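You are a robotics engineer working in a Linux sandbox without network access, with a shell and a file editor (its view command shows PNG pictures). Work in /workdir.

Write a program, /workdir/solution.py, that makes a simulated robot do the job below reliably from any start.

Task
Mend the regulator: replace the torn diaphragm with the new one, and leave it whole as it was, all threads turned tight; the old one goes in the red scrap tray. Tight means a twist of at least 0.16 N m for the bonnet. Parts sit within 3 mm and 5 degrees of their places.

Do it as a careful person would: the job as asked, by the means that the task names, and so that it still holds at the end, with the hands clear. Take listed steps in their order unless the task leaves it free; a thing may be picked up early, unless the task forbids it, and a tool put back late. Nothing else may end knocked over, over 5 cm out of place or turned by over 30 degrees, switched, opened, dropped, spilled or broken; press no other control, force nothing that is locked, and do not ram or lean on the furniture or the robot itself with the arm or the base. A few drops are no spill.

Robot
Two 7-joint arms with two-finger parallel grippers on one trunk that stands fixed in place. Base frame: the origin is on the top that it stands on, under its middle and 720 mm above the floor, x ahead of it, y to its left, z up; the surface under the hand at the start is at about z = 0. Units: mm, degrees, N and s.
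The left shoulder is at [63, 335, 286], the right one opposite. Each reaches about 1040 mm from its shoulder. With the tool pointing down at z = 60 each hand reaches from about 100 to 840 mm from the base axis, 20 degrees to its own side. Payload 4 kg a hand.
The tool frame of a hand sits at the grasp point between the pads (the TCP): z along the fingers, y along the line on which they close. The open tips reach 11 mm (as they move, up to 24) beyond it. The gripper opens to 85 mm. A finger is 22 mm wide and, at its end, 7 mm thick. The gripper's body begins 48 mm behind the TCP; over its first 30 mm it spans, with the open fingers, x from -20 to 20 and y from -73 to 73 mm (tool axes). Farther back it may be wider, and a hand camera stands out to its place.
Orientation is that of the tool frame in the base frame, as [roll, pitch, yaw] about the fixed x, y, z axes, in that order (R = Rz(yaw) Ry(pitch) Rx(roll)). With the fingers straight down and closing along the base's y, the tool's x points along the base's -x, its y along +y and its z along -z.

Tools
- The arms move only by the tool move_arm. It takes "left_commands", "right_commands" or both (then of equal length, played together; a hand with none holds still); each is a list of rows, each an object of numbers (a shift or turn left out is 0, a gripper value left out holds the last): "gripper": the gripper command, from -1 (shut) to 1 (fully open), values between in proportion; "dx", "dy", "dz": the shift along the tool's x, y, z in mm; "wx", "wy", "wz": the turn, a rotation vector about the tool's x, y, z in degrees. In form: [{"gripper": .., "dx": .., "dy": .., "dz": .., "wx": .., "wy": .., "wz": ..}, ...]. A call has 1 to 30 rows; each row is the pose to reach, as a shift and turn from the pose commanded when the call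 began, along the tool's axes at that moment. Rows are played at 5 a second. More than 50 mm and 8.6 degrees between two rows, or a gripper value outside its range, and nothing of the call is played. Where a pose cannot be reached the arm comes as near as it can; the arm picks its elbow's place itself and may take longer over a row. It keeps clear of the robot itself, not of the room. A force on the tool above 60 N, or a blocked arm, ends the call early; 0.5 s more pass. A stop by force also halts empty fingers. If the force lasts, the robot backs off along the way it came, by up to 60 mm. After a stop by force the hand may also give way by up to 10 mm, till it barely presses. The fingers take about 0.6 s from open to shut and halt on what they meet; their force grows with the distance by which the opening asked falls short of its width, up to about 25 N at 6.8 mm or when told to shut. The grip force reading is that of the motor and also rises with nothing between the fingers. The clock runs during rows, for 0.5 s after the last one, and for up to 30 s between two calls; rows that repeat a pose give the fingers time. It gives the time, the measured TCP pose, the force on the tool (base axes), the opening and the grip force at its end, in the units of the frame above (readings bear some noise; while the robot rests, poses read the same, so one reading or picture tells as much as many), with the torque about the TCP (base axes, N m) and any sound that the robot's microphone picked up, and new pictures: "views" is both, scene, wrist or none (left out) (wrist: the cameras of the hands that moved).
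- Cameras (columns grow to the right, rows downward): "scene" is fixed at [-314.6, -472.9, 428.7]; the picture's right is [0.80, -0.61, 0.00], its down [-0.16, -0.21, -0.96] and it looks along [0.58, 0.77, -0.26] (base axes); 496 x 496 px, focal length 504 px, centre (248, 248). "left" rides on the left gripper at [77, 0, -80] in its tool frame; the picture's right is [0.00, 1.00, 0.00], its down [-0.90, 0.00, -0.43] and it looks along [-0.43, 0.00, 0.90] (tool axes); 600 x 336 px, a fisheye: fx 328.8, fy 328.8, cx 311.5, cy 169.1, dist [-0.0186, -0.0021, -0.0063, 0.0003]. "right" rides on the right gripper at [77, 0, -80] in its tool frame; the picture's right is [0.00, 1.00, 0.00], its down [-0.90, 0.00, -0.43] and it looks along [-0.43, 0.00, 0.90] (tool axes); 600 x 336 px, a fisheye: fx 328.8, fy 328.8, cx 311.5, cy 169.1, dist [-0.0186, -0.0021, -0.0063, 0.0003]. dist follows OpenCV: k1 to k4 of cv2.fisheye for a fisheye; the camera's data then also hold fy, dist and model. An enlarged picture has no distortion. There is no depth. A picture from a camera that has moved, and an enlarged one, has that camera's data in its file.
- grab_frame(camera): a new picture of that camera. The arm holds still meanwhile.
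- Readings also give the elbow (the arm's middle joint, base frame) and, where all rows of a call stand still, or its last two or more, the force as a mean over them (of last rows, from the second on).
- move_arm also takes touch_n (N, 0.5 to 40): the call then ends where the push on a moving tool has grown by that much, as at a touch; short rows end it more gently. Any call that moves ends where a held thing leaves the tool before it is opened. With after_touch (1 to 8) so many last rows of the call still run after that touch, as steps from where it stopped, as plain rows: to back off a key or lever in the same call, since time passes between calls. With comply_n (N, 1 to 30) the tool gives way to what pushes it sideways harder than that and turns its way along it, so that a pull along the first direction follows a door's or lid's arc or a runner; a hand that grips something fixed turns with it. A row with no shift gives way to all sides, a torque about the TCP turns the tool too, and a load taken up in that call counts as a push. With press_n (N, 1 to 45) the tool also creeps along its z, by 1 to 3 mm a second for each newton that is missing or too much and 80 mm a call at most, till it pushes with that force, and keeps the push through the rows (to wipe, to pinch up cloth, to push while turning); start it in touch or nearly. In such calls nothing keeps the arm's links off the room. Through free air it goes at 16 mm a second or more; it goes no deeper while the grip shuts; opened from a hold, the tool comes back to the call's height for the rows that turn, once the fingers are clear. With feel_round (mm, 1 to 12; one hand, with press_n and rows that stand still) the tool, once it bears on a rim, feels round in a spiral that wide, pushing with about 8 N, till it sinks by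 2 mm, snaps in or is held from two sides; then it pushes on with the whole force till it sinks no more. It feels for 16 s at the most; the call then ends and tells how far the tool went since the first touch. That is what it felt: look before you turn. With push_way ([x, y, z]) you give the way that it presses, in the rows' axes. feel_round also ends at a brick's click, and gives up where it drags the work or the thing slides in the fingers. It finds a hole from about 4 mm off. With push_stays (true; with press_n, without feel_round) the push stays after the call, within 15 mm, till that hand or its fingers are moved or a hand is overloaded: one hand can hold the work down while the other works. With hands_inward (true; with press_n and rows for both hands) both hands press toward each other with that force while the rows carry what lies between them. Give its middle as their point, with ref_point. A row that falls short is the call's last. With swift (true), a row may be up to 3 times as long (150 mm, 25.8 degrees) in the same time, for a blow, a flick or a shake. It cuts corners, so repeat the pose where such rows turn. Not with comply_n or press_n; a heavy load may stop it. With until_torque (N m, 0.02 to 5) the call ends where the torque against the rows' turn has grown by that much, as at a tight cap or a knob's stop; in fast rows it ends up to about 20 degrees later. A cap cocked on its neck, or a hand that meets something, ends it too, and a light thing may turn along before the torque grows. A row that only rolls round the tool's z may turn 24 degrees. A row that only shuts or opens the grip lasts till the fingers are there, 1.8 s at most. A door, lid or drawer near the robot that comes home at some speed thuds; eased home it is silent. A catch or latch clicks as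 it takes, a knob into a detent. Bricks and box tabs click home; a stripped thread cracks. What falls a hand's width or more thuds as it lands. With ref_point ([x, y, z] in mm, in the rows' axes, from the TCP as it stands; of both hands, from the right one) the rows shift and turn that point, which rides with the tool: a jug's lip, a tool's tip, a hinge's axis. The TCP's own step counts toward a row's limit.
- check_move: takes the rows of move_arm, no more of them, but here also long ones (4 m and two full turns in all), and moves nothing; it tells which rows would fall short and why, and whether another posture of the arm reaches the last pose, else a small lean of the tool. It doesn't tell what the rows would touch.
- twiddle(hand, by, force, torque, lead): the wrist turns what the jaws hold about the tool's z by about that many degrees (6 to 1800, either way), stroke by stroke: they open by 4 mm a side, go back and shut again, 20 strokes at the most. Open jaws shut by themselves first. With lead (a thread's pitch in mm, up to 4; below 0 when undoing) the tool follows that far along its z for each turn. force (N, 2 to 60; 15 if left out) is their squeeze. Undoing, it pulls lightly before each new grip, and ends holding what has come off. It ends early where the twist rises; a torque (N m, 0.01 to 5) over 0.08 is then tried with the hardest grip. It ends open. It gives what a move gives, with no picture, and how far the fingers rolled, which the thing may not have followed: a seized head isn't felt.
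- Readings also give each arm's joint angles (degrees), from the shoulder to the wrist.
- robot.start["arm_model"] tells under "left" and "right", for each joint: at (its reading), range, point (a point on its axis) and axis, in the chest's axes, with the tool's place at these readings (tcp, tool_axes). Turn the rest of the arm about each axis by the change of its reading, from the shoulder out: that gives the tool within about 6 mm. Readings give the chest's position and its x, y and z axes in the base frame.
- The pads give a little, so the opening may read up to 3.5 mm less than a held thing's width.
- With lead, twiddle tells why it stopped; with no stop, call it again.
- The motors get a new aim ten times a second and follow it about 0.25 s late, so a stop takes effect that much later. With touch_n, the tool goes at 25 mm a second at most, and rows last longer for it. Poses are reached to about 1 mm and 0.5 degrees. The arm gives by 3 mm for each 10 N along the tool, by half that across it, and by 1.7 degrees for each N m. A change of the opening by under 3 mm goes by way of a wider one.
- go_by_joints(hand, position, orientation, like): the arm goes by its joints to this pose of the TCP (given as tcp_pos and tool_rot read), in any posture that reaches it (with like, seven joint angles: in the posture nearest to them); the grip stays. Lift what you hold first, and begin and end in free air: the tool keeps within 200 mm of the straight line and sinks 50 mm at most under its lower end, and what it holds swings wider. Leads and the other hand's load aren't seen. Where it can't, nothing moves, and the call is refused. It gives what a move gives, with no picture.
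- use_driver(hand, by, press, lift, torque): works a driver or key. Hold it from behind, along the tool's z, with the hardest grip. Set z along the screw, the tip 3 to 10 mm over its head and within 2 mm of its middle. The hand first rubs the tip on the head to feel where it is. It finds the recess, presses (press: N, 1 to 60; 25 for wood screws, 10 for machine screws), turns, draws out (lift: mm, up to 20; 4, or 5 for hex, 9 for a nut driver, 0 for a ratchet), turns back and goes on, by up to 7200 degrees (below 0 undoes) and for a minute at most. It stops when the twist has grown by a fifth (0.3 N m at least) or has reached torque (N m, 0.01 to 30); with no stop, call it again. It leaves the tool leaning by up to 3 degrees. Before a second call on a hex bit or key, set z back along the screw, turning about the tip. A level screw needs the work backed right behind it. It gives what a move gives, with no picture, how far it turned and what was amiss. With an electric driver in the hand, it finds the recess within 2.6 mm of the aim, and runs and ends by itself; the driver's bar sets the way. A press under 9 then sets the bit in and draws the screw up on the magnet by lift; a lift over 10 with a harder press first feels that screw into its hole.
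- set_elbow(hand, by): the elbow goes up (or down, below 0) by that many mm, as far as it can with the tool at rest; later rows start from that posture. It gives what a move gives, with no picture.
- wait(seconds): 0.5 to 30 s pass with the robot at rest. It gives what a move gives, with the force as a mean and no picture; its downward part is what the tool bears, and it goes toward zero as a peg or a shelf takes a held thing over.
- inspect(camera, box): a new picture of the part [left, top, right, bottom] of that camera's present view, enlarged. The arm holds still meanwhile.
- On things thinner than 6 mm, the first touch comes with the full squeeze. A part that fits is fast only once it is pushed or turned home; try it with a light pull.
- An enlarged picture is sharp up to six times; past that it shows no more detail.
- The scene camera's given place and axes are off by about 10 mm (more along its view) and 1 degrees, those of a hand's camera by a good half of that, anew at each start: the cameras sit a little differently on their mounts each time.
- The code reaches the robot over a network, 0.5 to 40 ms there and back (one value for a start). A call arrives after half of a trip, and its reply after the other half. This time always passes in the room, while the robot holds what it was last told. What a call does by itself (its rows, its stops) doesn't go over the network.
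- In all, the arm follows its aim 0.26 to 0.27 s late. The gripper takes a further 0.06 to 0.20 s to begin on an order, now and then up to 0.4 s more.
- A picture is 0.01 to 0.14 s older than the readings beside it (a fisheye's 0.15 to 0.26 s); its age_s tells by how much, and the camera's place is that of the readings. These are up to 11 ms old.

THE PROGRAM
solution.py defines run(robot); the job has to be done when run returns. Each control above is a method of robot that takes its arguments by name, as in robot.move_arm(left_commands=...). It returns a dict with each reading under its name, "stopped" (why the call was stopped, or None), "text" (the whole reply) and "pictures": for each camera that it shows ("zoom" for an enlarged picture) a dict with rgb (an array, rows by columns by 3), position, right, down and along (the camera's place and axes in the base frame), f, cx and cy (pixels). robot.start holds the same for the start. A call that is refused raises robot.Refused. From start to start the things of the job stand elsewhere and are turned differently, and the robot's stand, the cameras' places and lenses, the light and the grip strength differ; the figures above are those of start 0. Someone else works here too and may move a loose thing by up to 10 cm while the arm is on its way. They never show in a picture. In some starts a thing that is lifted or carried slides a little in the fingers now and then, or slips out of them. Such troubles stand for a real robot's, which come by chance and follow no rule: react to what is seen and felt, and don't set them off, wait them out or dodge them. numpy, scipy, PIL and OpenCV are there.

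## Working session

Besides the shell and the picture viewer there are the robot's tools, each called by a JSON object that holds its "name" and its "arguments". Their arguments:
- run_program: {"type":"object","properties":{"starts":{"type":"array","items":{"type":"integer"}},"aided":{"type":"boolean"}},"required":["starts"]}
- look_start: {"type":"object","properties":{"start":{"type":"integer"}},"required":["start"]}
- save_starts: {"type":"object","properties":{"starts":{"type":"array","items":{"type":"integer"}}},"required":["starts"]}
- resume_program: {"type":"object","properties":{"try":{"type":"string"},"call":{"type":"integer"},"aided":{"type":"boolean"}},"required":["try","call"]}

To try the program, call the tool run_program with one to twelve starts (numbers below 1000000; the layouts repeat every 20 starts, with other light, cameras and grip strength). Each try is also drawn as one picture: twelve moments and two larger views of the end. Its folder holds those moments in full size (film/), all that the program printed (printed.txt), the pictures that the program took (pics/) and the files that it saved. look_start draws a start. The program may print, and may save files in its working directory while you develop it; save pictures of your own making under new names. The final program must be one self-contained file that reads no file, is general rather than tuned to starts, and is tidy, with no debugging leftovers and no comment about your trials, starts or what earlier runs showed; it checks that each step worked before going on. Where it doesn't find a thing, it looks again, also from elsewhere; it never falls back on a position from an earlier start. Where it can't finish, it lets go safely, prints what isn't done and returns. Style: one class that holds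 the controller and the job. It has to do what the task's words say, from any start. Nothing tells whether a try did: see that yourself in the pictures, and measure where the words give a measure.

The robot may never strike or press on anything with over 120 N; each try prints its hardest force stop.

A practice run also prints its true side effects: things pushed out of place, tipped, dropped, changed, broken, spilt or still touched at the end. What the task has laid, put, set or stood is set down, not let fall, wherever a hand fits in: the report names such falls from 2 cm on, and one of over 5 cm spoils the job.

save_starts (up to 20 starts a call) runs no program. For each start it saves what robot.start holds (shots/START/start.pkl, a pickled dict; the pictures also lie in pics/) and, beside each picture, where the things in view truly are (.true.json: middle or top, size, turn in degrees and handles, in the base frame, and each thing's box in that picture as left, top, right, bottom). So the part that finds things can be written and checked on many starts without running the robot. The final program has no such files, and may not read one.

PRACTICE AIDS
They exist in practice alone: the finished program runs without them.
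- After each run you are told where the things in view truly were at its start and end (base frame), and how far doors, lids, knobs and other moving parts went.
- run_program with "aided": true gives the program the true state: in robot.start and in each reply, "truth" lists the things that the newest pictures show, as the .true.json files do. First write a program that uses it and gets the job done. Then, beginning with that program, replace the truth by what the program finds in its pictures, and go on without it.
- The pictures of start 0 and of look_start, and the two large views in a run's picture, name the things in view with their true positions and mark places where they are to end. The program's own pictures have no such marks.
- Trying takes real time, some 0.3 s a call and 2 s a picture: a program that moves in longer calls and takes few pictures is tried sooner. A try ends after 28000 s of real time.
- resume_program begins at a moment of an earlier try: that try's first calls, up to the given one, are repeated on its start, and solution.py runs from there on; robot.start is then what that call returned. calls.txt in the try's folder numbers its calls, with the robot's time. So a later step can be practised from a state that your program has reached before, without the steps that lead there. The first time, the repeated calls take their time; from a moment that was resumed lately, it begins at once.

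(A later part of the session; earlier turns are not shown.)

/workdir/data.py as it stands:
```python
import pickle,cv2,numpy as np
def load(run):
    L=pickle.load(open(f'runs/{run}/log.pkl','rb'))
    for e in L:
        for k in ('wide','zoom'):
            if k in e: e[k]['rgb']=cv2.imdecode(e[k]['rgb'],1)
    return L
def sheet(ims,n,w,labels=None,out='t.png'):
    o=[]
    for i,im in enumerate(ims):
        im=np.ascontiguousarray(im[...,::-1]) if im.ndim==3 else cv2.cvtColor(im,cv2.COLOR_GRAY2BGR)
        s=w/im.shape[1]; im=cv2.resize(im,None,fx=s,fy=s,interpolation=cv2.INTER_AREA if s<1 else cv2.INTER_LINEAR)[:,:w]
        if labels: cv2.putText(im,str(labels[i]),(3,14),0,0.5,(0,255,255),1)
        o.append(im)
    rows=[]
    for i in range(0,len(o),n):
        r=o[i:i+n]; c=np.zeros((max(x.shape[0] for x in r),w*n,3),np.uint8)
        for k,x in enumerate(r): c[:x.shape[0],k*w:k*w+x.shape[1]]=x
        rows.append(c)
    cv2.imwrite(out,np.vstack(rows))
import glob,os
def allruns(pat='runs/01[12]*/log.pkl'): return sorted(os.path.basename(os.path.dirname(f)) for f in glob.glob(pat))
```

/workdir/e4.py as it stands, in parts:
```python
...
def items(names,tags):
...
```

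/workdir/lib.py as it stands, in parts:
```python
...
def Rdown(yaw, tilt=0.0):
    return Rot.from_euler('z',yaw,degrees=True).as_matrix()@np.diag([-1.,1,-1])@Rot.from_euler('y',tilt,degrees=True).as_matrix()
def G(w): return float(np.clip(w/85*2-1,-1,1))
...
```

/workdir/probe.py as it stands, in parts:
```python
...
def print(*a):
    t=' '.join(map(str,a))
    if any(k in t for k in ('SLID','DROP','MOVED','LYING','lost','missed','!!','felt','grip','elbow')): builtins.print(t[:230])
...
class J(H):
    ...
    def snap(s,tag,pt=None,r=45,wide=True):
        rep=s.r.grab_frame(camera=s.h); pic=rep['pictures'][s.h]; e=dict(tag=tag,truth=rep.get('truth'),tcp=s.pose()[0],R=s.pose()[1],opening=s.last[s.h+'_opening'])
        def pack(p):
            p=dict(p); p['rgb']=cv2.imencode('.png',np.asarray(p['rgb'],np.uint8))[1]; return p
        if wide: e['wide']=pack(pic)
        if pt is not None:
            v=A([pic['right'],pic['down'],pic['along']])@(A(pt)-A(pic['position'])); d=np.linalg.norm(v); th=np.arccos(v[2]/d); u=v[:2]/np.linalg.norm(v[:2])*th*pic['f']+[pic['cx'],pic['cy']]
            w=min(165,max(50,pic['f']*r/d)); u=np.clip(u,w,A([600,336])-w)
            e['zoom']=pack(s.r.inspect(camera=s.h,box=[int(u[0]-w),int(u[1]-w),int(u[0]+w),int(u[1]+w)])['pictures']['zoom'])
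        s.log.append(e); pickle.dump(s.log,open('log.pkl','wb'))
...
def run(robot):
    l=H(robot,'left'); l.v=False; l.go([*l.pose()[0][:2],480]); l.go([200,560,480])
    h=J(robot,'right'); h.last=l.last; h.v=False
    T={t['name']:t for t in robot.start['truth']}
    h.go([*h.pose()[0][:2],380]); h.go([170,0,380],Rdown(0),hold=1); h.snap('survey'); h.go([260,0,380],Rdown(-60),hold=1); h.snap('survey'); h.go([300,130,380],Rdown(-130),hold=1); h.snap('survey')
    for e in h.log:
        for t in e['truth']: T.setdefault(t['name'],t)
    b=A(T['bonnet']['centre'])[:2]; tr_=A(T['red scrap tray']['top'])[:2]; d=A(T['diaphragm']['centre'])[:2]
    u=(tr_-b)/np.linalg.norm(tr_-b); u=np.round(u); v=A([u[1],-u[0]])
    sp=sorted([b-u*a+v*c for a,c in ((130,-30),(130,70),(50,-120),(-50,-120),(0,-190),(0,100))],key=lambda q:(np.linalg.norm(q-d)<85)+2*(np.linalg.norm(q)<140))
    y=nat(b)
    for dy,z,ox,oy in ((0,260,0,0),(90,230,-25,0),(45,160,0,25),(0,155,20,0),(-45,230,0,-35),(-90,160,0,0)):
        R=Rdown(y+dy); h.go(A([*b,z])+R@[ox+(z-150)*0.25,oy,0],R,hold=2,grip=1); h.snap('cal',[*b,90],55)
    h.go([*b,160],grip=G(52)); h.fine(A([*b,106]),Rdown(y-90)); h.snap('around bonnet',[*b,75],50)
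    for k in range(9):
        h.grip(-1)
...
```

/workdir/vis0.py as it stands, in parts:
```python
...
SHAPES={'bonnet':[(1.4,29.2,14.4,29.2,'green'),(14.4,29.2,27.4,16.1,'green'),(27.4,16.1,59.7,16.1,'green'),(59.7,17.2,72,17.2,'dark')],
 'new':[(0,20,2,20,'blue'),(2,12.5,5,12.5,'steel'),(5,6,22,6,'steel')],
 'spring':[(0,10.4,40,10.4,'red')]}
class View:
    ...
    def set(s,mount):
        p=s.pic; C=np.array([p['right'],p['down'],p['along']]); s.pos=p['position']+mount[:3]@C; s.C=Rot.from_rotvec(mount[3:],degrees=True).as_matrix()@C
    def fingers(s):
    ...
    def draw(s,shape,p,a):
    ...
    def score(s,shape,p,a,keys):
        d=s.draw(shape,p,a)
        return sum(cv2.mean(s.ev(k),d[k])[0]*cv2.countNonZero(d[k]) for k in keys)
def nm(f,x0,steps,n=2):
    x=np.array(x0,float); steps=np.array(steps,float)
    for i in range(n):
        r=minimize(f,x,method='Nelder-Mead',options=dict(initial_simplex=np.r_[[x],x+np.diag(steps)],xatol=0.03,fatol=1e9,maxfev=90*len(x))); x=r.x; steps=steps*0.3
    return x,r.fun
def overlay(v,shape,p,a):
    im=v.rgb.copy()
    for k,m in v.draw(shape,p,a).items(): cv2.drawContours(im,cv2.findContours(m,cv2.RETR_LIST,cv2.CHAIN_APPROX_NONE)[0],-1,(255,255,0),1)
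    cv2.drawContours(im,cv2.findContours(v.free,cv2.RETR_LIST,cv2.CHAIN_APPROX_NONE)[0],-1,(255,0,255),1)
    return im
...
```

```bash
cd /workdir && python3 - <<'E'
s=open('vis0.py').read()
s=s.replace("[(0,20,2,20,'blue'),(2,12.5,5,12.5,'steel'),(5,6,22,6,'steel')]","[(0.3,19.85,2.75,19.85,'blue'),(2.75,12.8,4.8,12.8,'steel'),(4.8,6,20.5,6,'steel')]").replace("[(0,10.4,40,10.4,'red')]","[(1.1,10.2,37.9,10.2,'red')]")
open('vis0.py','w').write(s)
E
cat > e6.py <<'E'
from data import *; from vis0 import *; import time,pickle
np.set_printoptions(precision=1,suppress=True,linewidth=200)
M=pickle.load(open('mounts.pkl','rb')); ims=[]
for key,name,cols,dz,H,ref in (('new','diaphragm',('blue',),32.5,22,2),('spring','range spring',('red',),40,40,20),('bonnet','bonnet',('green',),55,74,25)):
    E=[]
    for r in M:
        m,b,W,off=M[r]
        for e in load(r):
            if e['tag']!='held '+name: continue
            t=[t for t in e['truth'] if t['name']==name][0]; v=View(e['zoom'],m,W,e['tcp'],e['R'],e['opening']); R=e['R']
            def pose(x):
                a=R@[np.sin(np.radians(x[2])),0,-np.cos(np.radians(x[2]))]; return e['tcp']+R@[x[0],x[3],dz-ref+x[1]]-ref*a,a
            x,f=nm(lambda x:-v.score(SHAPES[key],*pose(x),cols),[0,0,0,0],[3,5,8,1],3); p,a=pose(x)
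            d=R.T@(p+a*H/2-t['centre']-np.r_[off,0]); E.append(np.r_[d,x[2] if t['tilt']<2 else abs(x[2])-t['tilt'],x[3]])
            if abs(E[-1][:3]).max()>2 or abs(E[-1][3])>3 or t['tilt']>2: print(r,key,x,t['tilt'],d); ims.append(overlay(v,SHAPES[key],p,a))
    E=np.array(E); print(key,len(E),'mean',E.mean(0),'sd',E.std(0),'max',abs(E).max(0))
sheet(ims[:20],5,320)
E
python3 e6.py
```

```text
011_start9 new [ 1.2 -2.6  3.2  0.5] 0 [ 2.2  0.1 -2.8]
012_start14 new [ 1.2 -2.9  3.  -0.4] 0 [ 2.6 -0.2 -3.1]
012_start15 new [ 1.3 -0.5  0.5 -0.9] 0 [ 1.6 -1.1 -2.5]
new 15 mean [ 1.  -0.1 -0.9  0.7  0.1] sd [0.8 0.4 1.2 1.2 0.4] max [2.6 1.1 3.1 3.2 0.9]
012_start12 spring [ 1.  -1.6  2.6  0.3] 0 [ 1.7  0.4 -2.1]
012_start16 spring [ 0.9 -1.9  4.  -0.2] 0 [ 2.3 -0.9 -2.7]
012_start16 spring [ 0.9 -3.   3.5 -0.1] 0 [ 2.5 -0.6 -2.5]
012_start17 spring [  6.9  11.3 -14.2   0.9] 18 [ 1.3  0.2 -2.5]
012_start22 spring [ 0.7 -0.8  5.8  0.7] 0 [ 1.   0.5 -0.6]
012_start22 spring [1.2 4.7 5.3 0.6] 1 [ 2.   0.6 -1.9]
spring 31 mean [ 0.4 -0.  -0.5  0.8  0.2] sd [1.  0.4 1.1 2.  0.6] max [2.5 0.9 2.7 5.8 1.3]
011_start11 bonnet [  7.   18.1 -13.3   1.8] 14 [0.7 0.7 0.5]
bonnet 31 mean [ 0.3 -0.1 -0.4  0.5  0.1] sd [0.4 0.3 0.6 0.5 0.5] max [1.2 0.8 1.7 1.7 1.8]
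```

View /workdir/t.png

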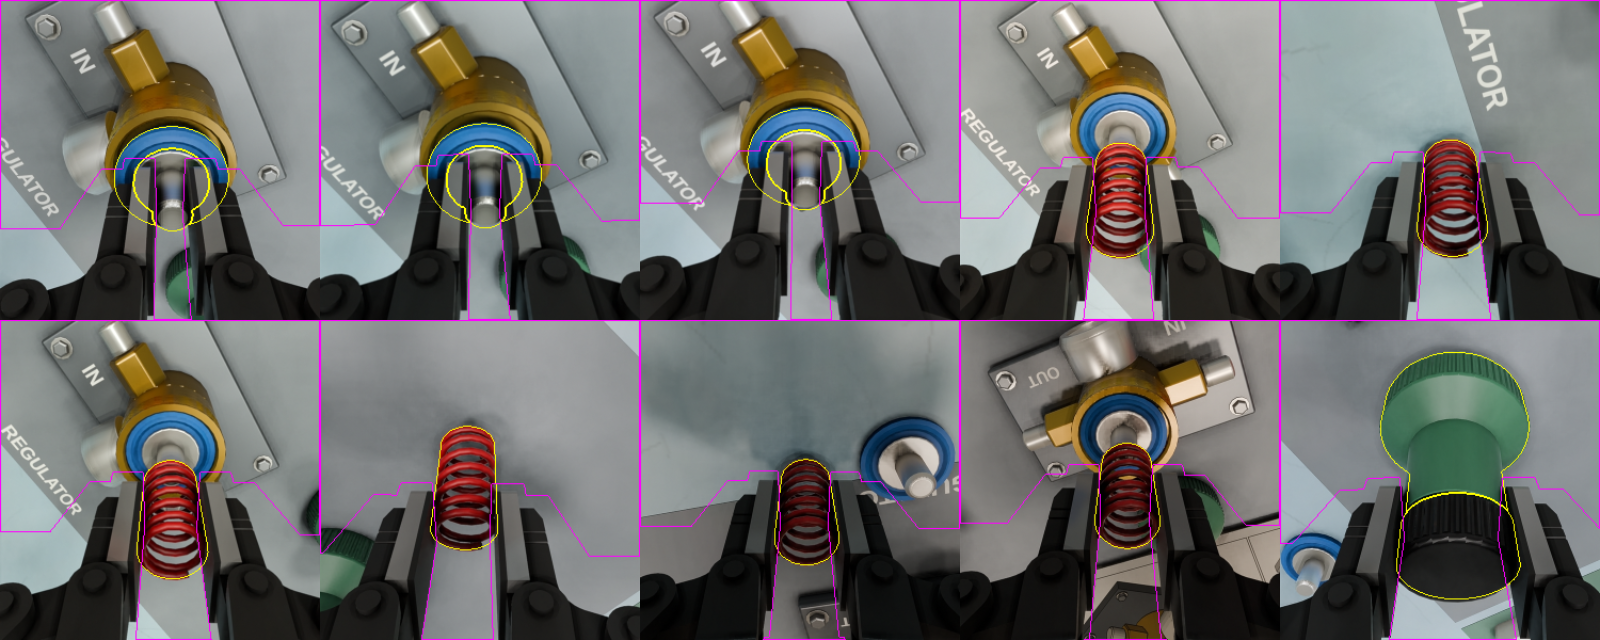

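```bash
cd /workdir && cat > e7.py <<'E'
from data import *; from vis0 import *; import time,pickle
np.set_printoptions(precision=2,suppress=True,linewidth=200)
M=pickle.load(open('mounts.pkl','rb')); ims=[]
for r in M:
    m,b,W,off=M[r]; out=r[4:]; L=load(r); ref=np.log(np.median(L[3]['zoom']['rgb'].reshape(-1,3),0).mean()+10)
    for e in L:
        if e['tag'] in('hover torn diaphragm','left torn diaphragm'):
            t=[t for t in e['truth'] if t['name']=='torn diaphragm'][0]; v=View(e['zoom'],m,W,e['tcp'],e['R'],e['opening'])
            d=v.draw(SHAPES['new'],np.r_[t['centre'][:2]+off,t['foot_top_z'][0]],UP); R,G,B=cv2.split(v.log)
            for k in ('blue','steel'):
                q=cv2.erode(d[k]&(v.free*255),np.ones((5,5)))>0; out+=f" | {np.percentile((R-B)[q],[10,50,90])} v {np.median(G[q])-ref:5.2f}"
    print(out)
E
python3 e7.py
```

```text
start10 | [0.14 0.18 0.23] v -0.30 | [0.09 0.14 0.17] v -0.06 | [0.17 0.25 0.32] v -0.49 | [0.13 0.19 0.34] v -0.09
start11 | [0.11 0.17 0.2 ] v -0.34 | [0.08 0.11 0.16] v -0.06 | [0.14 0.2  0.23] v -0.43 | [0.08 0.12 0.24] v -0.01
start13 | [0.15 0.19 0.26] v -0.32 | [0.07 0.12 0.19] v -0.07 | [0.18 0.24 0.3 ] v -0.38 | [0.07 0.14 0.31] v -0.04
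start7 | [0.15 0.19 0.24] v -0.47 | [0.08 0.11 0.18] v -0.15 | [0.18 0.23 0.31] v -0.56 | [0.08 0.15 0.29] v -0.17
start8 | [0.13 0.17 0.23] v -0.49 | [0.08 0.12 0.16] v -0.20 | [0.16 0.24 0.3 ] v -0.66 | [0.1  0.15 0.25] v -0.13
start9 | [0.12 0.17 0.21] v -0.28 | [0.07 0.1  0.15] v -0.01 | [0.16 0.21 0.26] v -0.32 | [0.08 0.13 0.28] v  0.04
start12 | [0.13 0.17 0.22] v -0.23 | [0.07 0.1  0.16] v  0.01 | [0.16 0.21 0.27] v -0.38 | [0.08 0.12 0.27] v -0.03
start14 | [0.09 0.17 0.19] v -0.34 | [0.09 0.11 0.15] v -0.09 | [0.13 0.19 0.23] v -0.45 | [0.1  0.14 0.3 ] v -0.08
start15 | [0.13 0.17 0.22] v -0.28 | [0.06 0.1  0.15] v -0.05 | [0.17 0.23 0.3 ] v -0.50 | [0.09 0.14 0.32] v -0.08
start16 | [0.13 0.19 0.22] v -0.30 | [0.1  0.13 0.18] v -0.08 | [0.17 0.22 0.26] v -0.42 | [0.11 0.15 0.3 ] v -0.10
start17
start18 | [0.16 0.21 0.24] v -0.37 | [0.08 0.13 0.18] v -0.05 | [0.2  0.26 0.31] v -0.49 | [0.09 0.17 0.33] v  0.03
start19 | [0.12 0.19 0.21] v -0.37 | [0.1  0.12 0.17] v -0.08 | [0.17 0.22 0.26] v -0.41 | [0.1  0.15 0.29] v  0.01
start22 | [0.12 0.17 0.19] v -0.62 | [0.   0.05 0.12] v  0.23 | [0.17 0.24 0.32] v -0.79 | [-0.02  0.05  0.34] v  0.30
start24 | [0.12 0.21 0.23] v -0.55 | [0.08 0.12 0.19] v -0.12 | [0.18 0.24 0.31] v -0.62 | [0.07 0.14 0.32] v -0.05
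start25 | [0.07 0.17 0.19] v -0.42 | [0.08 0.11 0.15] v -0.09 | [0.14 0.2  0.26] v -0.38 | [0.09 0.13 0.26] v  0.04
```

```bash
cd /workdir && cat > main.py <<'E'
"""Mend the regulator with the right hand and its camera.

The parts are solids of revolution, found by fitting their outlines to the colours in the pictures.
The camera's mount is calibrated on the bonnet. Every part is looked at before it is gripped and
while it is held, and is lowered by touch; one that has moved, slid or fallen is fetched anew.
Units: mm, degrees, N and N m, in the base frame unless said otherwise.
"""
from itertools import combinations, product
from types import SimpleNamespace as Record

import cv2
import numpy as np
from scipy.optimize import least_squares, minimize
from scipy.spatial.transform import Rotation

# shape: frustums (z0, r0, z1, r1, colour) over the foot; area: what shows of its colour from above;
# grip: the TCP's height over the foot; width: the opening that holds it; waist: height and width
# at which it is held when it lies; seat: the foot's height in the body; entry: the height at which
# the foot first meets its guide; carry: the foot's height that clears what is in the body.
BONNET = Record(name='bonnet', colour='green', height=74, radius=29, area=2200, grip=55, width=33,
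                waist=(42, 32), seat=56, entry=62, carry=128,
                shape=[(1.4, 29.2, 14.4, 29.2, 'green'), (14.4, 29.2, 27.4, 16.1, 'green'),
                       (27.4, 16.1, 59.7, 16.1, 'green'), (59.7, 17.2, 72, 17.2, 'dark')])
SPRING = Record(name='spring', colour='red', height=40, radius=10.5, area=700, grip=40, width=20.5,
                waist=(22, 20.5), seat=63, entry=80, carry=105, shape=[(1.1, 10.2, 37.9, 10.2, 'red')])
NEW, TORN = (Record(name=name, colour=colour, height=22, radius=20, area=750, grip=32.5, width=12,
                    waist=(1.5, 40), seat=58, entry=62, carry=95,
                    shape=[(0.3, 19.85, 2.75, 19.85, colour), (2.75, 12.8, 4.8, 12.8, 'steel'),
                           (4.8, 6, 20.5, 6, 'steel')])
             for name, colour in (('new diaphragm', 'blue'), ('torn diaphragm', 'drab')))
TRAY = Record(name='scrap tray', colour='red', height=24, radius=70, area=12000, shape=[(2, 57, 22, 57, 'red')])

TIGHT_FOOT = 51                 # the bonnet's foot when it is screwed home
PITCH = 1.55
TIGHT, TIGHT_AIM = 0.16, 0.27   # the twist that is asked for, and the one that is put on
SKIRT_GRIP = 29                 # the TCP's height over the bonnet's foot for a grip on its skirt
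TRAY_FLOOR = 4
SHOULDER = np.array([63.0, -335.0])
TRUNK_RADIUS = 60
TRAVEL = 190                    # the empty hand passes over the regulator at this height
LOOKOUTS = [((170, 130, 380), 0), ((170, -110, 380), 0), ((370, -100, 380), -180), ((370, 150, 380), -180),
            ((260, 190, 380), -90), ((220, -20, 380), -130), ((330, -200, 380), -90), ((300, 20, 380), -20)]
CALIBRATION_POSES = [((35, 0, 290), 0), ((-5, 0, 230), 90), ((3, 25, 165), 45), ((21, 0, 165), 0),
                     ((20, -35, 230), -45), ((3, 0, 165), -90)]
CELL = 5
GROUND = np.stack(np.meshgrid(np.arange(-150, 651, CELL), np.arange(-500, 551, CELL), [0.0], indexing='ij'), -1)[:, :, 0]
UP = np.array([0.0, 0.0, 1.0])
CIRCLE = np.array([(np.cos(a), np.sin(a)) for a in np.linspace(0, 2 * np.pi, 40, endpoint=False)])
ATTEMPTS = 8
norm = np.linalg.norm


# ---------------------------------------------------------------- geometry

def wrap(angle):
    return (angle + 180) % 360 - 180


def leaning(tilt, azimuth):
    tilt, azimuth = np.radians([tilt, azimuth])
    return np.array([np.sin(tilt) * np.cos(azimuth), np.sin(tilt) * np.sin(azimuth), np.cos(tilt)])


def tilt_of(axis):
    return np.degrees(np.arccos(np.clip(axis[2], -1, 1)))


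def azimuth_of(vector):
    return np.degrees(np.arctan2(vector[1], vector[0]))


def easy_yaw(point):
    """The hand's yaw at which the wrist is untwisted; the camera is then on the far side."""
    return azimuth_of(np.asarray(point[:2]) - SHOULDER) - 180


def tool_axes(yaw, tilt=0.0):
    """Fingers down; a positive tilt raises the camera's side."""
    return Rotation.from_euler('ZY', [yaw, 180 + tilt], degrees=True).as_matrix()


def across(axis):
    """Two unit vectors square to the axis and to each other."""
    x, y, z = axis
    first = np.array([z, 0, -x] if abs(y) < 0.8 else [y, -x, 0]) / np.hypot(x, z if abs(y) < 0.8 else y)
    return np.array([first, first @ [[0, z, -y], [-z, 0, x], [y, -x, 0]]])


def placed(foot, axis=UP):
    return Record(foot=np.array(foot, float), axis=np.array(axis, float))


def middle(part, pose):
    return pose.foot + pose.axis * part.height / 2


def lowest(part, pose):
    slant = norm(pose.axis[:2])
    ends = [(0, part.radius)] + [(z, r) for _, _, z, r, _ in part.shape]
    return pose.foot[2] + min(z * pose.axis[2] - r * slant for z, r in ends)


def tip_reach(opening):
    return 24 - 13 * (opening / 85) ** 2


def row(shift=(0, 0, 0), turn=(0, 0, 0), gap=None):
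    values = dict(zip(('dx', 'dy', 'dz', 'wx', 'wy', 'wz'), map(float, [*shift, *turn])))
    if gap is not None:
        values['gripper'] = float(np.clip(gap / 42.5 - 1, -1, 1))
    return values


# ---------------------------------------------------------------- pictures

def project(view, points):
    local = (np.asarray(points, float) - view.position) @ view.axes.T
    if view.dist is None:
        return view.centre + view.f * local[..., :2] / np.maximum(local[..., 2:], 1)
    side = norm(local[..., :2], axis=-1, keepdims=True) + 1e-9
    angle = np.minimum(np.arctan2(side, local[..., 2:]), 1.3)
    return view.centre + view.f * local[..., :2] / side * angle * np.polyval([*view.dist[::-1], 1], angle ** 2)


def fisheye_ray(view, pixel):
    offset = (pixel - view.centre) / view.f
    angle = bent = norm(offset) + 1e-9
    for _ in range(4):
        angle = bent / np.polyval([*view.dist[::-1], 1], angle ** 2)
    return np.r_[offset / bent * np.sin(angle), np.cos(angle)] @ view.axes


def fill_hull(image, view, points, value):
    corners = np.round(np.clip(project(view, points), -3000, 3000) * 16).astype(np.int32)
    cv2.fillConvexPoly(image, cv2.convexHull(corners), value, cv2.LINE_8, 4)


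def disc(radius):
    size = 2 * max(1, int(round(radius))) + 1
    return cv2.getStructuringElement(cv2.MORPH_ELLIPSE, (size, size))


def cut_out(view, point, radius):
    """The enlarged part of a wide view round a point, or None where the point isn't in it."""
    pixel, scale = project(view, point), view.f / norm(point - view.position)
    if (pixel < 3).any() or (pixel > np.array(view.free.shape[::-1]) - 4).any():
        return None
    zoom = 60 / (radius * scale)
    matrix = np.c_[zoom * np.eye(2), 60 - zoom * pixel]
    log = cv2.warpAffine(view.log, matrix, (121, 121), borderMode=cv2.BORDER_REPLICATE)
    free = cv2.warpAffine(view.free, matrix, (121, 121), flags=cv2.INTER_NEAREST)
    return Record(**{**vars(view), 'f': view.f * zoom, 'centre': matrix @ [*view.centre, 1], 'scale': scale * zoom,
                     'log': log, 'free': free, 'maps': {}})


def strength(view, colour):
    """Above 0 where a pixel has the colour; 1 and more is certain."""
    red, green, blue = cv2.split(view.log)
    if colour == 'green':
        tint = np.minimum(green - red, 2 * (green - blue))
        return (tint - np.clip(np.percentile(tint, 40) + 0.07, 0.18, 0.35)) / 0.08
    if colour == 'blue':
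        return (np.minimum(blue - red, 3 * (blue - green)) - 0.55) / 0.2
    if colour == 'dark':
        return (-0.8 - green) / 0.3
    if colour == 'red':
        tint, gaps = (red - green - 0.6 * abs(green - blue) - 0.4) / 0.2, 3.0
    else:
        tint = np.min([(red - blue - 0.09) / 0.05, (0.42 - red + blue) / 0.08, (red - green) / 0.03,
                       (-0.1 - green) / 0.1], axis=0)
        gaps = 1.2
    return cv2.morphologyEx(tint, cv2.MORPH_CLOSE, disc(gaps * view.scale))


def evidence(view, colour):
    if colour not in view.maps:
        view.maps[colour] = np.clip(strength(view, colour), -1, 1) * view.free
    return view.maps[colour]


def outline(view, part, pose):
    """For each of the part's colours, the pixels where the part would show it."""
    ring = CIRCLE @ across(pose.axis)
    level = (view.position - pose.foot) @ pose.axis
    half_pixel = 0.5 / view.scale
    colours = sorted({piece[4] for piece in part.shape})
    image = np.zeros(view.free.shape, np.uint8)
    for z0, r0, z1, r1, colour in sorted(part.shape, key=lambda piece: -abs(piece[0] + piece[2] - 2 * level)):
        points = np.r_[z0 * pose.axis + (r0 - half_pixel) * ring, z1 * pose.axis + (r1 - half_pixel) * ring]
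        fill_hull(image, view, pose.foot + points, colours.index(colour) + 1)
    return {colour: cv2.compare(image, index + 1, cv2.CMP_EQ) for index, colour in enumerate(colours)
            if colour != 'steel'}


def overlap(views, part, pose):
    """The area of the part's outline that has the right colour, less the area that hasn't."""
    return sum((1 if colour == part.colour else 0.2) * cv2.mean(evidence(view, colour), mask)[0]
               * cv2.countNonZero(mask) / view.scale ** 2
               for view in views for colour, mask in outline(view, part, pose).items())


def likeness(view, part, pose):
    """1 where the part's colour fills its outline and ends there; 0 or less where nothing fits."""
    masks = outline(view, part, pose)
    whole, free = masks[part.colour] > 0, view.free > 0
    inside = whole & free
    border = (cv2.dilate(masks[part.colour], disc(4 * view.scale)) > 0) & ~whole & free
    if inside.sum() < max(0.2 * whole.sum(), 20) or not border.any():
        return 0.0
    present = evidence(view, part.colour) > 0
    return float(present[inside].mean() - present[border].mean())


def fit(views, part, pose_at, steps, rounds=2):
    """The values for which pose_at(values) suits the views best, sought from zero."""
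    values, steps = np.zeros(len(steps)), np.array(steps, float)
    for _ in range(rounds):
        options = {'initial_simplex': np.vstack([values, values + np.diag(steps)]), 'xatol': 0.05,
                   'fatol': np.inf, 'maxfev': 50 * len(steps)}
        values = minimize(lambda v: -overlap(views, part, pose_at(v)), values, method='Nelder-Mead', options=options).x
        steps = steps * 0.3
    return values


def fit_place(views, part, pose, free_height=False):
    def pose_at(values):
        return placed(pose.foot + [values[0], values[1], values[2] if free_height else 0], pose.axis)
    return pose_at(fit(views, part, pose_at, [4] * (2 + free_height)))


def fit_pose(views, part, centre, axis, free_height=True, rounds=2):
    sideways = across(axis)

    def pose_at(values):
        turned = axis + np.radians(values[2:4]) @ sideways
        turned = turned / norm(turned)
        return placed(centre + [values[0], values[1], values[4] if free_height else 0] - turned * part.height / 2, turned)
    return pose_at(fit(views, part, pose_at, [4, 4, 12, 12] + [4] * free_height, rounds))


def patches(view, part):
    """The rays to patches of the part's colour and of about its size."""
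    tint, rays = strength(view, part.colour) * view.free, []
    for level in (0, 2) if part is BONNET else (0,):
        _, _, stats, centres = cv2.connectedComponentsWithStats((tint > level).astype(np.uint8))
        for area, pixel in zip(stats[1:, cv2.CC_STAT_AREA], centres[1:]):
            ray = fisheye_ray(view, pixel)
            if ray[2] < -0.4 and 0.15 < area * (view.position[2] / ray[2] / view.f) ** 2 / part.area < 3:
                rays.append(ray)
    return rays


def crossings(views, part, miss):
    """The points where two views' rays to such patches pass within the given distance."""
    seen, points = [(view.position, patches(view, part)) for view in views], []
    for (origin, rays), (other, other_rays) in combinations(seen, 2):
        for ray, other_ray in product(rays, other_rays):
            if ray @ other_ray < 0.98:
                far, other_far = np.linalg.lstsq(np.c_[ray, -other_ray], other - origin, rcond=None)[0]
                ends = np.array([origin + far * ray, other + other_far * other_ray])
                if norm(ends[0] - ends[1]) < miss and all(norm(ends.mean(0) - p) > 0.6 * part.radius + 6 for p in points):
                    points.append(ends.mean(0))
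    return points


def clutter_map(views):
    """For each cell of the table, from 0 (bare) to 1 (something stands there, or it wasn't seen)."""
    total, count = np.zeros((2, *GROUND.shape[:2]))
    for view in views:
        red, green, blue = cv2.split(view.log)
        rough = cv2.morphologyEx(green, cv2.MORPH_GRADIENT, disc(1)) > 0.45
        thing = rough | (red - blue > 0.07) | (blue - red > 0.5) | (green < -0.9)
        value = np.maximum(thing, 0.4 * (green - np.maximum(red, blue) > 0.12)).astype(np.float32)
        pixels = project(view, GROUND).astype(np.float32)
        seen = cv2.remap(view.free, pixels, None, cv2.INTER_NEAREST)
        total += seen * cv2.remap(value, pixels, None, cv2.INTER_LINEAR)
        count += seen
    clutter = np.where(count > 0, total / np.maximum(count, 1), 1)
    clutter[norm(GROUND, axis=-1) < TRUNK_RADIUS] = 1
    return clutter


class RegulatorJob:
    def __init__(self, robot):
        self.robot = robot
        self.reading = robot.start
        self.lens = robot.start['pictures']['right']
        tcp, axes = self.tool()
        self.lens_place = (np.array(self.lens['position']) - tcp) @ axes
        self.lens_axes = np.array([self.lens[key] for key in ('right', 'down', 'along')]) @ axes
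        self.mount = np.zeros(6)        # the camera's shift and turn on its mount, in its own axes
        self.grey = np.full(3, 150.0)   # the colour of the mat in this light
        self.axis = None                # where the regulator stands
        self.clutter = None
        self.poses = {}                 # by name: where each thing was last seen or left
        self.lost = set()               # the names of the things that are no longer there
        self.hold = None                # the part in the fingers and its pose in the tool's frame

    # ------------------------------------------------------------ the job

    def run(self):
        steps = [('find the regulator, the tray and the new diaphragm', self.survey),
                 ('unscrew the bonnet', self.unscrew),
                 ('set the bonnet aside', lambda: self.bring(BONNET, self.set_aside)),
                 ('take the spring out', lambda: self.bring(SPRING, self.set_aside)),
                 ('put the torn diaphragm in the scrap tray', lambda: self.bring(TORN, self.scrap)),
                 ('fit the new diaphragm, the spring and the bonnet', self.assemble),
                 ('tighten the bonnet', self.tighten),
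                 ('check the scrap tray', self.check_scrap)]
        for number, (_, step) in enumerate(steps):
            try:
                step()
            except (RuntimeError, self.robot.Refused) as trouble:
                print(f'Stopped: {trouble}. Not done: ' + '; '.join(name for name, _ in steps[number:]) + '.')
                break
        else:
            print('The regulator is mended.')
        self.withdraw()

    def survey(self):
        self.park_left_hand()
        shots = []
        for shot in self.look_around(LOOKOUTS):
            shots.append(shot)
            if len(shots) >= 4 and self.find_regulator(shots):
                break
        else:
            raise RuntimeError('the regulator was not found')
        views = [self.view(shot) for shot in shots]
        self.clutter = clutter_map(views)
        for part in (TRAY, NEW):
            self.poses[part.name] = self.recognise(part, views) or self.search(part)
        for part, height in ((BONNET, TIGHT_FOOT), (SPRING, SPRING.seat), (TORN, TORN.seat)):
            self.poses[part.name] = placed([*self.axis, height])

    def bring(self, part, deliver):
        """Pick the part up and deliver it, anew after each mishap."""
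        for _ in range(ATTEMPTS):
            if (self.hold or self.pick(part)) and deliver():
                return
        raise RuntimeError(f'the {part.name} could not be brought to its place')

    def assemble(self):
        """Build the stack from below; what a mishap has disturbed is taken off and fitted again."""
        stack = [NEW, SPRING, BONNET]
        for _ in range(3 * ATTEMPTS):
            level = next((n for n, part in enumerate(stack) if not self.seated(part)), None)
            if level is None:
                return
            above = [part for part in stack[:level:-1] if self.on_body(part)]
            if above:
                self.bring(above[0], self.set_aside)
            elif self.pick(stack[level]):
                if level and not self.stack_whole(stack[:level]):
                    self.set_aside()
                else:
                    self.install()
        raise RuntimeError('the parts would not go into their seats')
E
```

```text
(no output)
```

```bash
cd /workdir && for r in 006 007 008; do echo == $r; sed -n '/^def run/,$p' runs/${r}_start0/solution.py | tail -22 | cut -c1-220; done; grep -v '^   T' runs/007_start0/printed.txt | cut -c1-190 | tail -32
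```

```text
== 006
    h.fine(A([295,65,99.]),R);h.v=True;h.go(h.pose()[0]+[0,0,-14],step=1,touch_n=4)
    h.grip(G(30)); h.go([295,65,125],R); h.tr('diaphragm'); robot.inspect(camera='right',box=[240,120,390,270])
    h.v=False
    h.go([371,-30,125],R,grip=G(40)); h.fine(A([371,-30,40.]),R); h.grip(-1); h.go([371,-30,140],R); h.go([295,65,135],R)
    for dx in (0,1,2,3,4):
        h.v=False
        h.fine(A([295+dx,65,124.]),R); h.v=True; print('dx',dx); h.show()
        h.go(h.pose()[0]+[0,0,-26],step=1,touch_n=3); h.tr('diaphragm','range spring')
        h.v=False
        h.go([295+dx,65,126.])
    h.fine(A([295,65,124.]),R);h.v=True;h.go(h.pose()[0]+[0,0,-26],step=1,touch_n=3)
    h.grip(G(40)); h.go([295,65,150],R); h.tr('diaphragm','range spring'); robot.inspect(camera='right',box=[240,100,390,250])
    h.v=False
    h.go([295,-80,150],R,grip=G(60)); h.fine(A([295,-80,54.]),R); h.grip(-1); h.go([295,-80,175],R); h.go([295,65,175],R)
    robot.inspect(camera='right',box=[200,110,420,330])
    for dx in (0,1,2,3,4):
        h.v=False
        h.fine(A([295+dx,65,122.]),R); h.v=True; print('dx',dx); h.show()
        h.go(h.pose()[0]+[0,0,-20],step=1,touch_n=4); h.tr('bonnet')
        h.v=False
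        h.go([295+dx,65,123.])
    h.fine(A([295,65,122.]),R);h.v=True;h.go(h.pose()[0]+[0,0,-20],step=1,touch_n=4); h.tr('bonnet')
== 007
def run(robot):
    h=H(robot,'right'); R=Rdown(0); A=np.array
    def rng(): print([l for l in h.last['text'].split('\n') if 'allow' in l])
    def regrip(a):
        h.v=False; h.grip(G(50),2); h.turn(a,step=23); h.go([295,65,h.pose()[0][2]],hold=1); h.grip(-1,3); h.v=True; h.show(); rng()
    h.go(h.pose()[0]+[0,0,-0.5],hold=3); rng()
    regrip(-60)
    for k in range(5):
        for j in range(3):
            r=h.turn(90,lead=2,step=15,until_torque=0.25,hold=0); 
            if r['stopped']: break
        h.tr('bonnet','range spring')
        if r['stopped']: break
        regrip(-270)
    for j in range(12):
        h.turn(3,hold=3); 
    h.tr('bonnet','range spring')
== 008
def run(robot):
    h=H(robot,'right'); R=Rdown(0); A=np.array
    h.tr('bonnet')
    h.tw(by=700,lead=1.5,torque=0.25)
    h.tw(by=700,lead=1.5,torque=0.25)
    for tq in (0.25,0.35,0.5,0.7,1.0,1.5):
        h.tw(by=90,lead=1.5,torque=tq)
        if 'crack' in h.last['text']: break
384.7 [295.1, 64.7, 110.7] [-179.9, -0.1, 59.8] F [-0.9, -1.6, -1.2] T [-0.07, 0.01, -0.03] op 32.8 24.9 J [69, 34, 15, 101, -11, 47, 11]
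386.5 [295.1, 64.7, 110.3] [-179.9, -0.1, -30.4] F [0.4, -4.3, -0.2] T [0.05, 0.0, 0.03] op 32.8 24.4 J [86, 38, 42, 101, -32, 53, -61]
394.9 [295.2, 65.0, 110.3] [179.8, 0.0, -120.1] F [0.64, -0.56, 0.37] T [-0.02, -0.07, -0.04] op 32.7 25.4 J [20, 57, -73, 99, 58, 70, 132]
["right joints allow a turn about the tool's z of: [360.0, -50.0]"]
396.6 [295.2, 64.8, 109.9] [179.8, -0.1, 149.6] F [1.5, 1.5, 0.5] T [0.06, 0.1, 0.0] op 32.7 24.9 J [53, 34, -9, 100, 7, 46, 84]
398.5 [295.0, 64.7, 109.5] [180.0, -0.2, 59.7] F [1.9, 1.8, -0.1] T [-0.01, -0.01, 0.05] op 32.7 24.5 J [76, 35, 25, 101, -19, 48, 18]
400.4 [295.0, 64.9, 109.2] [-179.9, 0.0, -30.3] F [1.8, 1.3, 0.2] T [-0.02, 0.02, 0.02] op 32.7 25.0 J [91, 41, 50, 102, -38, 56, -55]
408.2 [294.7, 64.4, 108.6] [179.8, 0.0, -120.2] F [1.46, -0.98, 0.26] T [0.01, -0.05, -0.01] op 32.8 25.5 J [21, 55, -68, 99, 55, 67, 134]
["right joints allow a turn about the tool's z of: [360.0, -50.0]"]
410.0 [294.4, 65.2, 108.1] [179.9, 0.0, 149.6] F [3.1, -0.9, 0.0] T [-0.11, -0.01, 0.02] op 32.8 24.9 J [56, 34, -5, 100, 4, 46, 87]
411.9 [295.2, 65.4, 107.7] [179.9, -0.1, 59.8] F [1.9, -2.0, 2.0] T [-0.07, 0.1, 0.02] op 32.8 25.1 J [74, 35, 22, 101, -17, 48, 16]
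413.7 [295.7, 64.4, 107.5] [-179.9, -0.1, -30.3] F [2.2, -5.2, 1.4] T [-0.05, 0.07, 0.04] op 32.8 24.9 J [90, 41, 48, 102, -36, 54, -56]
422.0 [294.7, 64.5, 107.1] [180.0, 0.2, -119.9] F [0.05, 0.19, -0.04] T [0.0, -0.02, 0.01] op 32.8 24.7 J [20, 60, -76, 99, 62, 73, 129]
["right joints allow a turn about the tool's z of: [360.0, -50.0]"]
423.7 [294.7, 65.0, 106.7] [179.9, -0.4, 149.8] F [0.2, 0.6, 0.7] T [0.11, 0.09, -0.06] op 32.8 24.3 J [50, 35, -14, 100, 10, 46, 82]
425.6 [295.3, 65.2, 106.2] [-179.9, -0.3, 59.5] F [2.7, 2.5, 0.1] T [0.01, 0.01, 0.01] op 32.8 24.1 J [75, 35, 24, 101, -19, 47, 17]
427.4 [294.2, 65.3, 105.8] [-179.9, 0.0, -29.7] F [-1.4, 0.8, 0.7] T [-0.05, -0.05, 0.14] op 32.8 24.5 J [90, 41, 49, 102, -38, 55, -55]
435.2 [294.7, 64.1, 105.8] [-179.9, 0.0, -119.9] F [1.28, -0.86, 0.07] T [0.03, 0.03, 0.04] op 32.7 24.7 J [20, 57, -72, 99, 58, 70, 132]
["right joints allow a turn about the tool's z of: [360.0, -50.0]"]
436.2 [294.8, 64.3, 105.3] [-179.9, -0.2, -129.9] F [0.7, -0.1, -0.4] T [-0.06, -0.16, -0.21] op 32.7 24.5 J [22, 54, -66, 99, 54, 66, 125] stopped in row 3 (right hand): the torque grew by 
437.5 [294.8, 64.4, 105.3] [-179.9, -0.2, -131.6] F [-0.85, -2.97, 0.72] T [0.04, -0.03, 0.24] op 32.7 24.2 J [22, 53, -66, 99, 54, 66, 124]
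438.9 [294.8, 64.4, 105.3] [-179.9, -0.2, -134.3] F [-1.22, -3.0, 0.48] T [0.02, 0.0, 0.29] op 32.7 24.3 J [22, 53, -65, 99, 53, 65, 121]
440.2 [294.8, 64.4, 105.3] [-179.9, -0.2, -137.5] F [-0.68, -3.21, 0.69] T [0.01, 0.0, 0.27] op 32.7 24.2 J [23, 53, -64, 99, 52, 65, 119]
441.5 [294.9, 64.5, 105.3] [-179.9, -0.3, -140.4] F [-0.22, -2.4, 0.92] T [0.0, -0.01, 0.39] op 32.7 24.1 J [23, 52, -64, 99, 52, 64, 116]
442.8 [295.4, 65.2, 105.4] [-180.0, -0.3, -143.3] F [0.74, -0.13, 0.22] T [0.0, 0.05, 0.41] op 32.7 25.0 J [23, 52, -63, 99, 51, 64, 114]
445.0 [295.0, 64.9, 105.4] [-179.9, -0.3, -146.5] F [-0.74, -0.9, -0.12] T [-0.03, -0.02, 0.27] op 32.7 24.3 J [23, 52, -62, 99, 51, 63, 111]
446.3 [295.6, 65.3, 105.5] [179.9, -0.3, -149.7] F [-0.72, -2.13, -2.36] T [0.02, 0.04, 0.27] op 32.7 24.8 J [24, 51, -62, 99, 50, 63, 108]
447.6 [296.1, 65.5, 105.6] [179.9, -0.3, -152.8] F [0.23, -0.52, -0.72] T [-0.03, 0.0, 0.26] op 32.7 24.8 J [24, 51, -61, 99, 50, 62, 106]
448.9 [295.4, 65.2, 105.8] [-180.0, -0.3, -155.7] F [-0.79, -0.84, -2.51] T [-0.08, -0.01, 0.24] op 32.7 25.1 J [24, 50, -60, 99, 49, 62, 103]
450.3 [295.8, 65.3, 105.9] [-180.0, -0.3, -158.8] F [-0.02, 0.44, -3.04] T [0.01, -0.01, 0.24] op 32.7 25.5 J [24, 50, -60, 99, 48, 62, 101]
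451.6 [296.0, 65.2, 105.8] [-180.0, -0.3, -161.7] F [0.73, -0.73, -0.84] T [0.03, 0.01, 0.22] op 32.7 24.5 J [24, 50, -59, 99, 48, 61, 98]
452.9 [295.9, 65.1, 105.9] [-180.0, -0.3, -164.8] F [0.38, -0.55, 0.08] T [-0.04, -0.01, 0.13] op 32.7 23.9 J [25, 49, -58, 99, 47, 61, 96]
```

```bash
cd /workdir && python3 - <<'E'
s=open('main.py').read()
s=s[:s.index("class RegulatorJob:")]
s+='''class RegulatorJob:
    def __init__(self, robot):
        self.robot = robot
        self.reading = robot.start
        self.lens = robot.start['pictures']['right']
        tcp, axes = self.tool()
        self.lens_place = (np.array(self.lens['position']) - tcp) @ axes
        self.lens_axes = np.array([self.lens[key] for key in ('right', 'down', 'along')]) @ axes
        self.mount = np.zeros(6)        # the camera's shift and turn on its mount, in its own axes
        self.grey = np.full(3, 150.0)   # the colour of the mat in this light
        self.body = None                # x and y of the regulator's axis
        self.clutter = None
        self.poses = {}                 # by name: where each thing was last seen or left
        self.lost = set()               # the names of the things that are no longer there
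        self.shunned = []               # places and yaws at which the hand was blocked or saw nothing
        self.hold = None                # the part in the fingers, with its pose in the tool's frame

    # ------------------------------------------------------------ the job

    def run(self):
        steps = [('find the regulator, the tray and the new diaphragm', self.survey),
                 ('unscrew the bonnet', self.unscrew),
                 ('set the bonnet aside', lambda: self.clear(BONNET)),
                 ('take the spring out', lambda: self.clear(SPRING)),
                 ('put the torn diaphragm in the scrap tray', self.scrap),
                 ('fit the new diaphragm, the spring and the bonnet', self.assemble),
                 ('tighten the bonnet', self.tighten)]
        for number, (_, step) in enumerate(steps):
            try:
                step()
            except (RuntimeError, self.robot.Refused) as trouble:
                print(f'Stopped: {trouble}. Not done: ' + '; '.join(name for name, _ in steps[number:]) + '.')
                break
        else:
            print('The regulator is mended.')
        self.withdraw()

    def survey(self):
        self.park_left_hand()
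        shots = []
        for point, yaw in LOOKOUTS:
            shots.append(self.look_from(point, yaw))
            if len(shots) >= 4 and self.find_regulator(shots):
                break
        else:
            raise RuntimeError('the regulator was not found')
        views = [self.view(shot) for shot in shots]
        self.clutter = clutter_map(views)
        for part, height in ((BONNET, TIGHT_FOOT), (SPRING, SPRING.seat), (TORN, TORN.seat)):
            self.poses[part.name] = placed([*self.body, height])
        for part in (TRAY, NEW):
            self.poses[part.name] = self.recognise(part, views) or self.search(part)

    def clear(self, part):
        """See to it that the part stands on the table, off the regulator."""
        for _ in range(ATTEMPTS):
            if not self.hold:
                pose = self.locate(part)
                if tilt_of(pose.axis) < 1 and pose.foot[2] < 1 and norm(pose.foot[:2] - self.body) > 70:
                    return
            if self.hold or self.pick(part):
                self.set_aside()
        raise RuntimeError(f'the {part.name} could not be set aside')

    def scrap(self):
        for _ in range(ATTEMPTS):
            if not self.hold:
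                self.check_tray()
                if not self.pick(TORN):
                    continue
            if self.hold.askew:
                self.set_aside()
                continue
            tray = self.poses[TRAY.name].foot[:2]
            yaw = self.best_yaw([*tray, TRAY_FLOOR + TORN.grip], TORN.width + PLAY)
            if self.set_down(tray, TRAY_FLOOR, yaw):
                self.check_tray()
                if norm(self.poses[TORN.name].foot[:2] - self.poses[TRAY.name].foot[:2]) < 30:
                    return
        raise RuntimeError('the torn diaphragm did not get into the tray')

    def assemble(self):
        """Build the stack from below; what a mishap has disturbed is taken off and fitted again."""
        stack, level = [NEW, SPRING, BONNET], 0
        for _ in range(3 * ATTEMPTS):
            if not self.pick(stack[level]):
                continue
            if self.install():
                level += 1
                if level == len(stack):
                    return
                continue
            self.clear(stack[level])
            while level and not self.seated(stack[level - 1]):
                level -= 1
                self.clear(stack[level])
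        raise RuntimeError(f'the {stack[level].name} did not go into its seat')

    # ------------------------------------------------------------ the thread

    def unscrew(self):
        self.approach(self.plan_grasp(BONNET))
        height = TIGHT_FOOT
        for grip in (BONNET.grip, SKIRT_GRIP):
            self.grip_bonnet(height, -90, grip)
            self.turn(-24, step=3)
            if abs(self.twist()) < 0.13:
                break
        else:
            raise RuntimeError('the bonnet does not come loose')
        for stroke in range(14):
            self.grip_bonnet(height, -90)
            self.turn(-180)
            height = min(height + PITCH / 2, BONNET.seat)
            if stroke >= 6:
                self.take_hold(BONNET, placed([*self.body, height]))
                if not self.nudge([0, 0, 12], step=2, touch_n=6):
                    return
                if not self.holding():
                    return
                self.hold = None
                self.relax()
        raise RuntimeError('the bonnet does not come off')

    def tighten(self):
        self.approach(self.plan_grasp(BONNET))
        height, turned = BONNET.seat, 0
        for stroke in range(14):
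            self.grip_bonnet(height, 90)
            if stroke == 0:
                self.nudge([0, 0, -1.5])
            start = self.yaw()
            stopped = self.turn(180, until_torque=0.15)
            turned += start - self.yaw()
            height = max(BONNET.seat - turned / 360 * PITCH, TIGHT_FOOT)
            if stopped and self.draw_tight(height):
                break
        else:
            raise RuntimeError('the bonnet does not get tight')
        self.open_fingers(BONNET.width + PLAY)
        self.check_bonnet_home(turned)

    def draw_tight(self, height):
        """Turn on in small steps till the twist is there; False if the bonnet still runs freely."""
        for grip in (BONNET.grip, SKIRT_GRIP):
            self.grip_bonnet(height, 20, grip)
            rest, twists = self.rest_twist, []
            while len(twists) < 25 and sum(twist > 0.1 for twist in twists) < 8:
                self.turn(2, hold=1)
                twists.append(self.twist() - rest)
                if twists[-1] >= TIGHT_AIM:
                    break
            best = max(twists)
            if best >= TIGHT + 0.05:
                print(f'The bonnet was tightened with {best:.2f} N m.')
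                return True
            if best < 0.1:
                return False
        raise RuntimeError('the fingers slip on the bonnet before it is tight')

    def check_bonnet_home(self, turned):
        """A bonnet that has jammed on its way stands too high."""
        pose = self.poses[BONNET.name] = placed([*self.body, TIGHT_FOOT])
        views = []
        for twist in (30, -50):
            self.rise(TIGHT_FOOT + BONNET.height + HOVER)
            self.move(self.tool()[0], easy_yaw(self.body) + twist, hold=2)
            views.append(self.zoom(middle(BONNET, pose), 55))
        seen = fit_place(views, BONNET, pose, free_height=True)
        if seen.foot[2] > TIGHT_FOOT + 2.5:
            raise RuntimeError(f'the bonnet jammed {seen.foot[2] - TIGHT_FOOT:.0f} mm high after {turned:.0f} degrees')

    def grip_bonnet(self, foot, twist, grip=BONNET.grip):
        """Let go, roll the wrist to the given twist and grip the bonnet on the body anew."""
        gap = BONNET.width + PLAY if grip == BONNET.grip else 2 * BONNET.radius + 14
        self.open_fingers(max(gap, self.opening() + 12) if self.opening() > 55 else gap)
        target = np.array([*self.body, foot + grip])
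        self.roll_to(easy_yaw(self.body) + twist)
        if self.tool()[0][2] > target[2] + 4 and self.nudge([0, 0, target[2] - self.tool()[0][2]], step=5, touch_n=6):
            raise RuntimeError('the fingers do not get round the bonnet')
        self.move(target, easy_yaw(self.body) + twist, hold=1)
        self.settle(target)
        self.rest_twist = self.reading['right_torque'][2]
        self.close_fingers()
        if not BONNET.width - 4 < self.opening() < 2 * BONNET.radius + 3:
            raise RuntimeError('the bonnet is not between the fingers')

    def turn(self, angle, step=15, hold=0, **options):
        """Roll the tool along the thread; above 0 screws in."""
        count = int(np.ceil(abs(angle) / step))
        angles = [angle * min(k, count) / count for k in range(1, count + hold + 1)]
        return self.play([row((0, 0, a / 360 * PITCH), (0, 0, a)) for a in angles], **options)

    def roll_to(self, yaw):
        angle = self.yaw() - yaw
        count = int(np.ceil(abs(angle) / 23))
        if abs(angle) > 8:
            self.play([row(turn=(0, 0, angle * k / count)) for k in range(1, count + 1)])

    def twist(self):
        """The torque about the vertical, as the mean of a few readings."""
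        torques = [self.reading['right_torque'][2]]
        for _ in range(3):
            self.reading = self.robot.wait(seconds=0.5)
            torques.append(self.reading['right_torque'][2])
        return float(np.mean(torques))

    # ------------------------------------------------------------ picking up

    def pick(self, part):
        """One try at gripping the part where it is."""
        self.locate(part)
        grasp = self.plan_grasp(part)
        if not (grasp and self.approach(grasp)):
            return False
        for _ in range(5):
            moved = self.measure(part)
            if moved is None or moved < 2.5:
                break
        if moved is None:
            self.shunned.append(grasp)
            return False
        planned, grasp = grasp, self.plan_grasp(part, keep=grasp)
        if norm(grasp.point - planned.point) > 15:
            return False
        self.move([*grasp.point[:2], grasp.hover], grasp.yaw, grasp.tilt, hold=1)
        self.nudge(grasp.point - self.tool()[0], step=4, touch_n=4)
        if norm(self.tool()[0] - grasp.point) < 5:
            self.settle(grasp.point)
        if norm(self.tool()[0] - grasp.point) > 3.5:
            self.shunned.append(grasp)
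        else:
            moved = self.measure(part)
            if moved is not None and moved < 3:
                self.close_fingers()
                if abs(self.opening() - grasp.width) < 5:
                    self.take_hold(part, self.poses[part.name], grasp.right_it)
                    return True
                self.open_fingers(grasp.gap)
                self.lost.add(part.name)
        self.rise(grasp.hover)
        return False

    def plan_grasp(self, part, keep=None):
        """The best way to grip the part as it was last seen, or the given way moved to that place."""
        pose = self.poses[part.name]
        slant = tilt_of(pose.axis)
        if slant < 8:
            ways = [(pose, easy_yaw(pose.foot) + twist, 0, True) for twist in TWISTS]
        else:
            ends = [pose, placed(pose.foot + part.height * pose.axis, -pose.axis)][:1 + (part is SPRING and slant > 70)]
            ways = [(end, azimuth_of(end.axis) + side, tilt, right_it) for end in ends
                    for side, tilt, right_it in ((180, -min(slant, 25), True), (180, 0, False), (0, 0, False))]
        grasps = []
        for way, (end, yaw, tilt, right_it) in enumerate(ways):
            axes = tool_axes(yaw, tilt)
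            level, width = part.waist if slant > 50 else (part.grip - 12, part.width)
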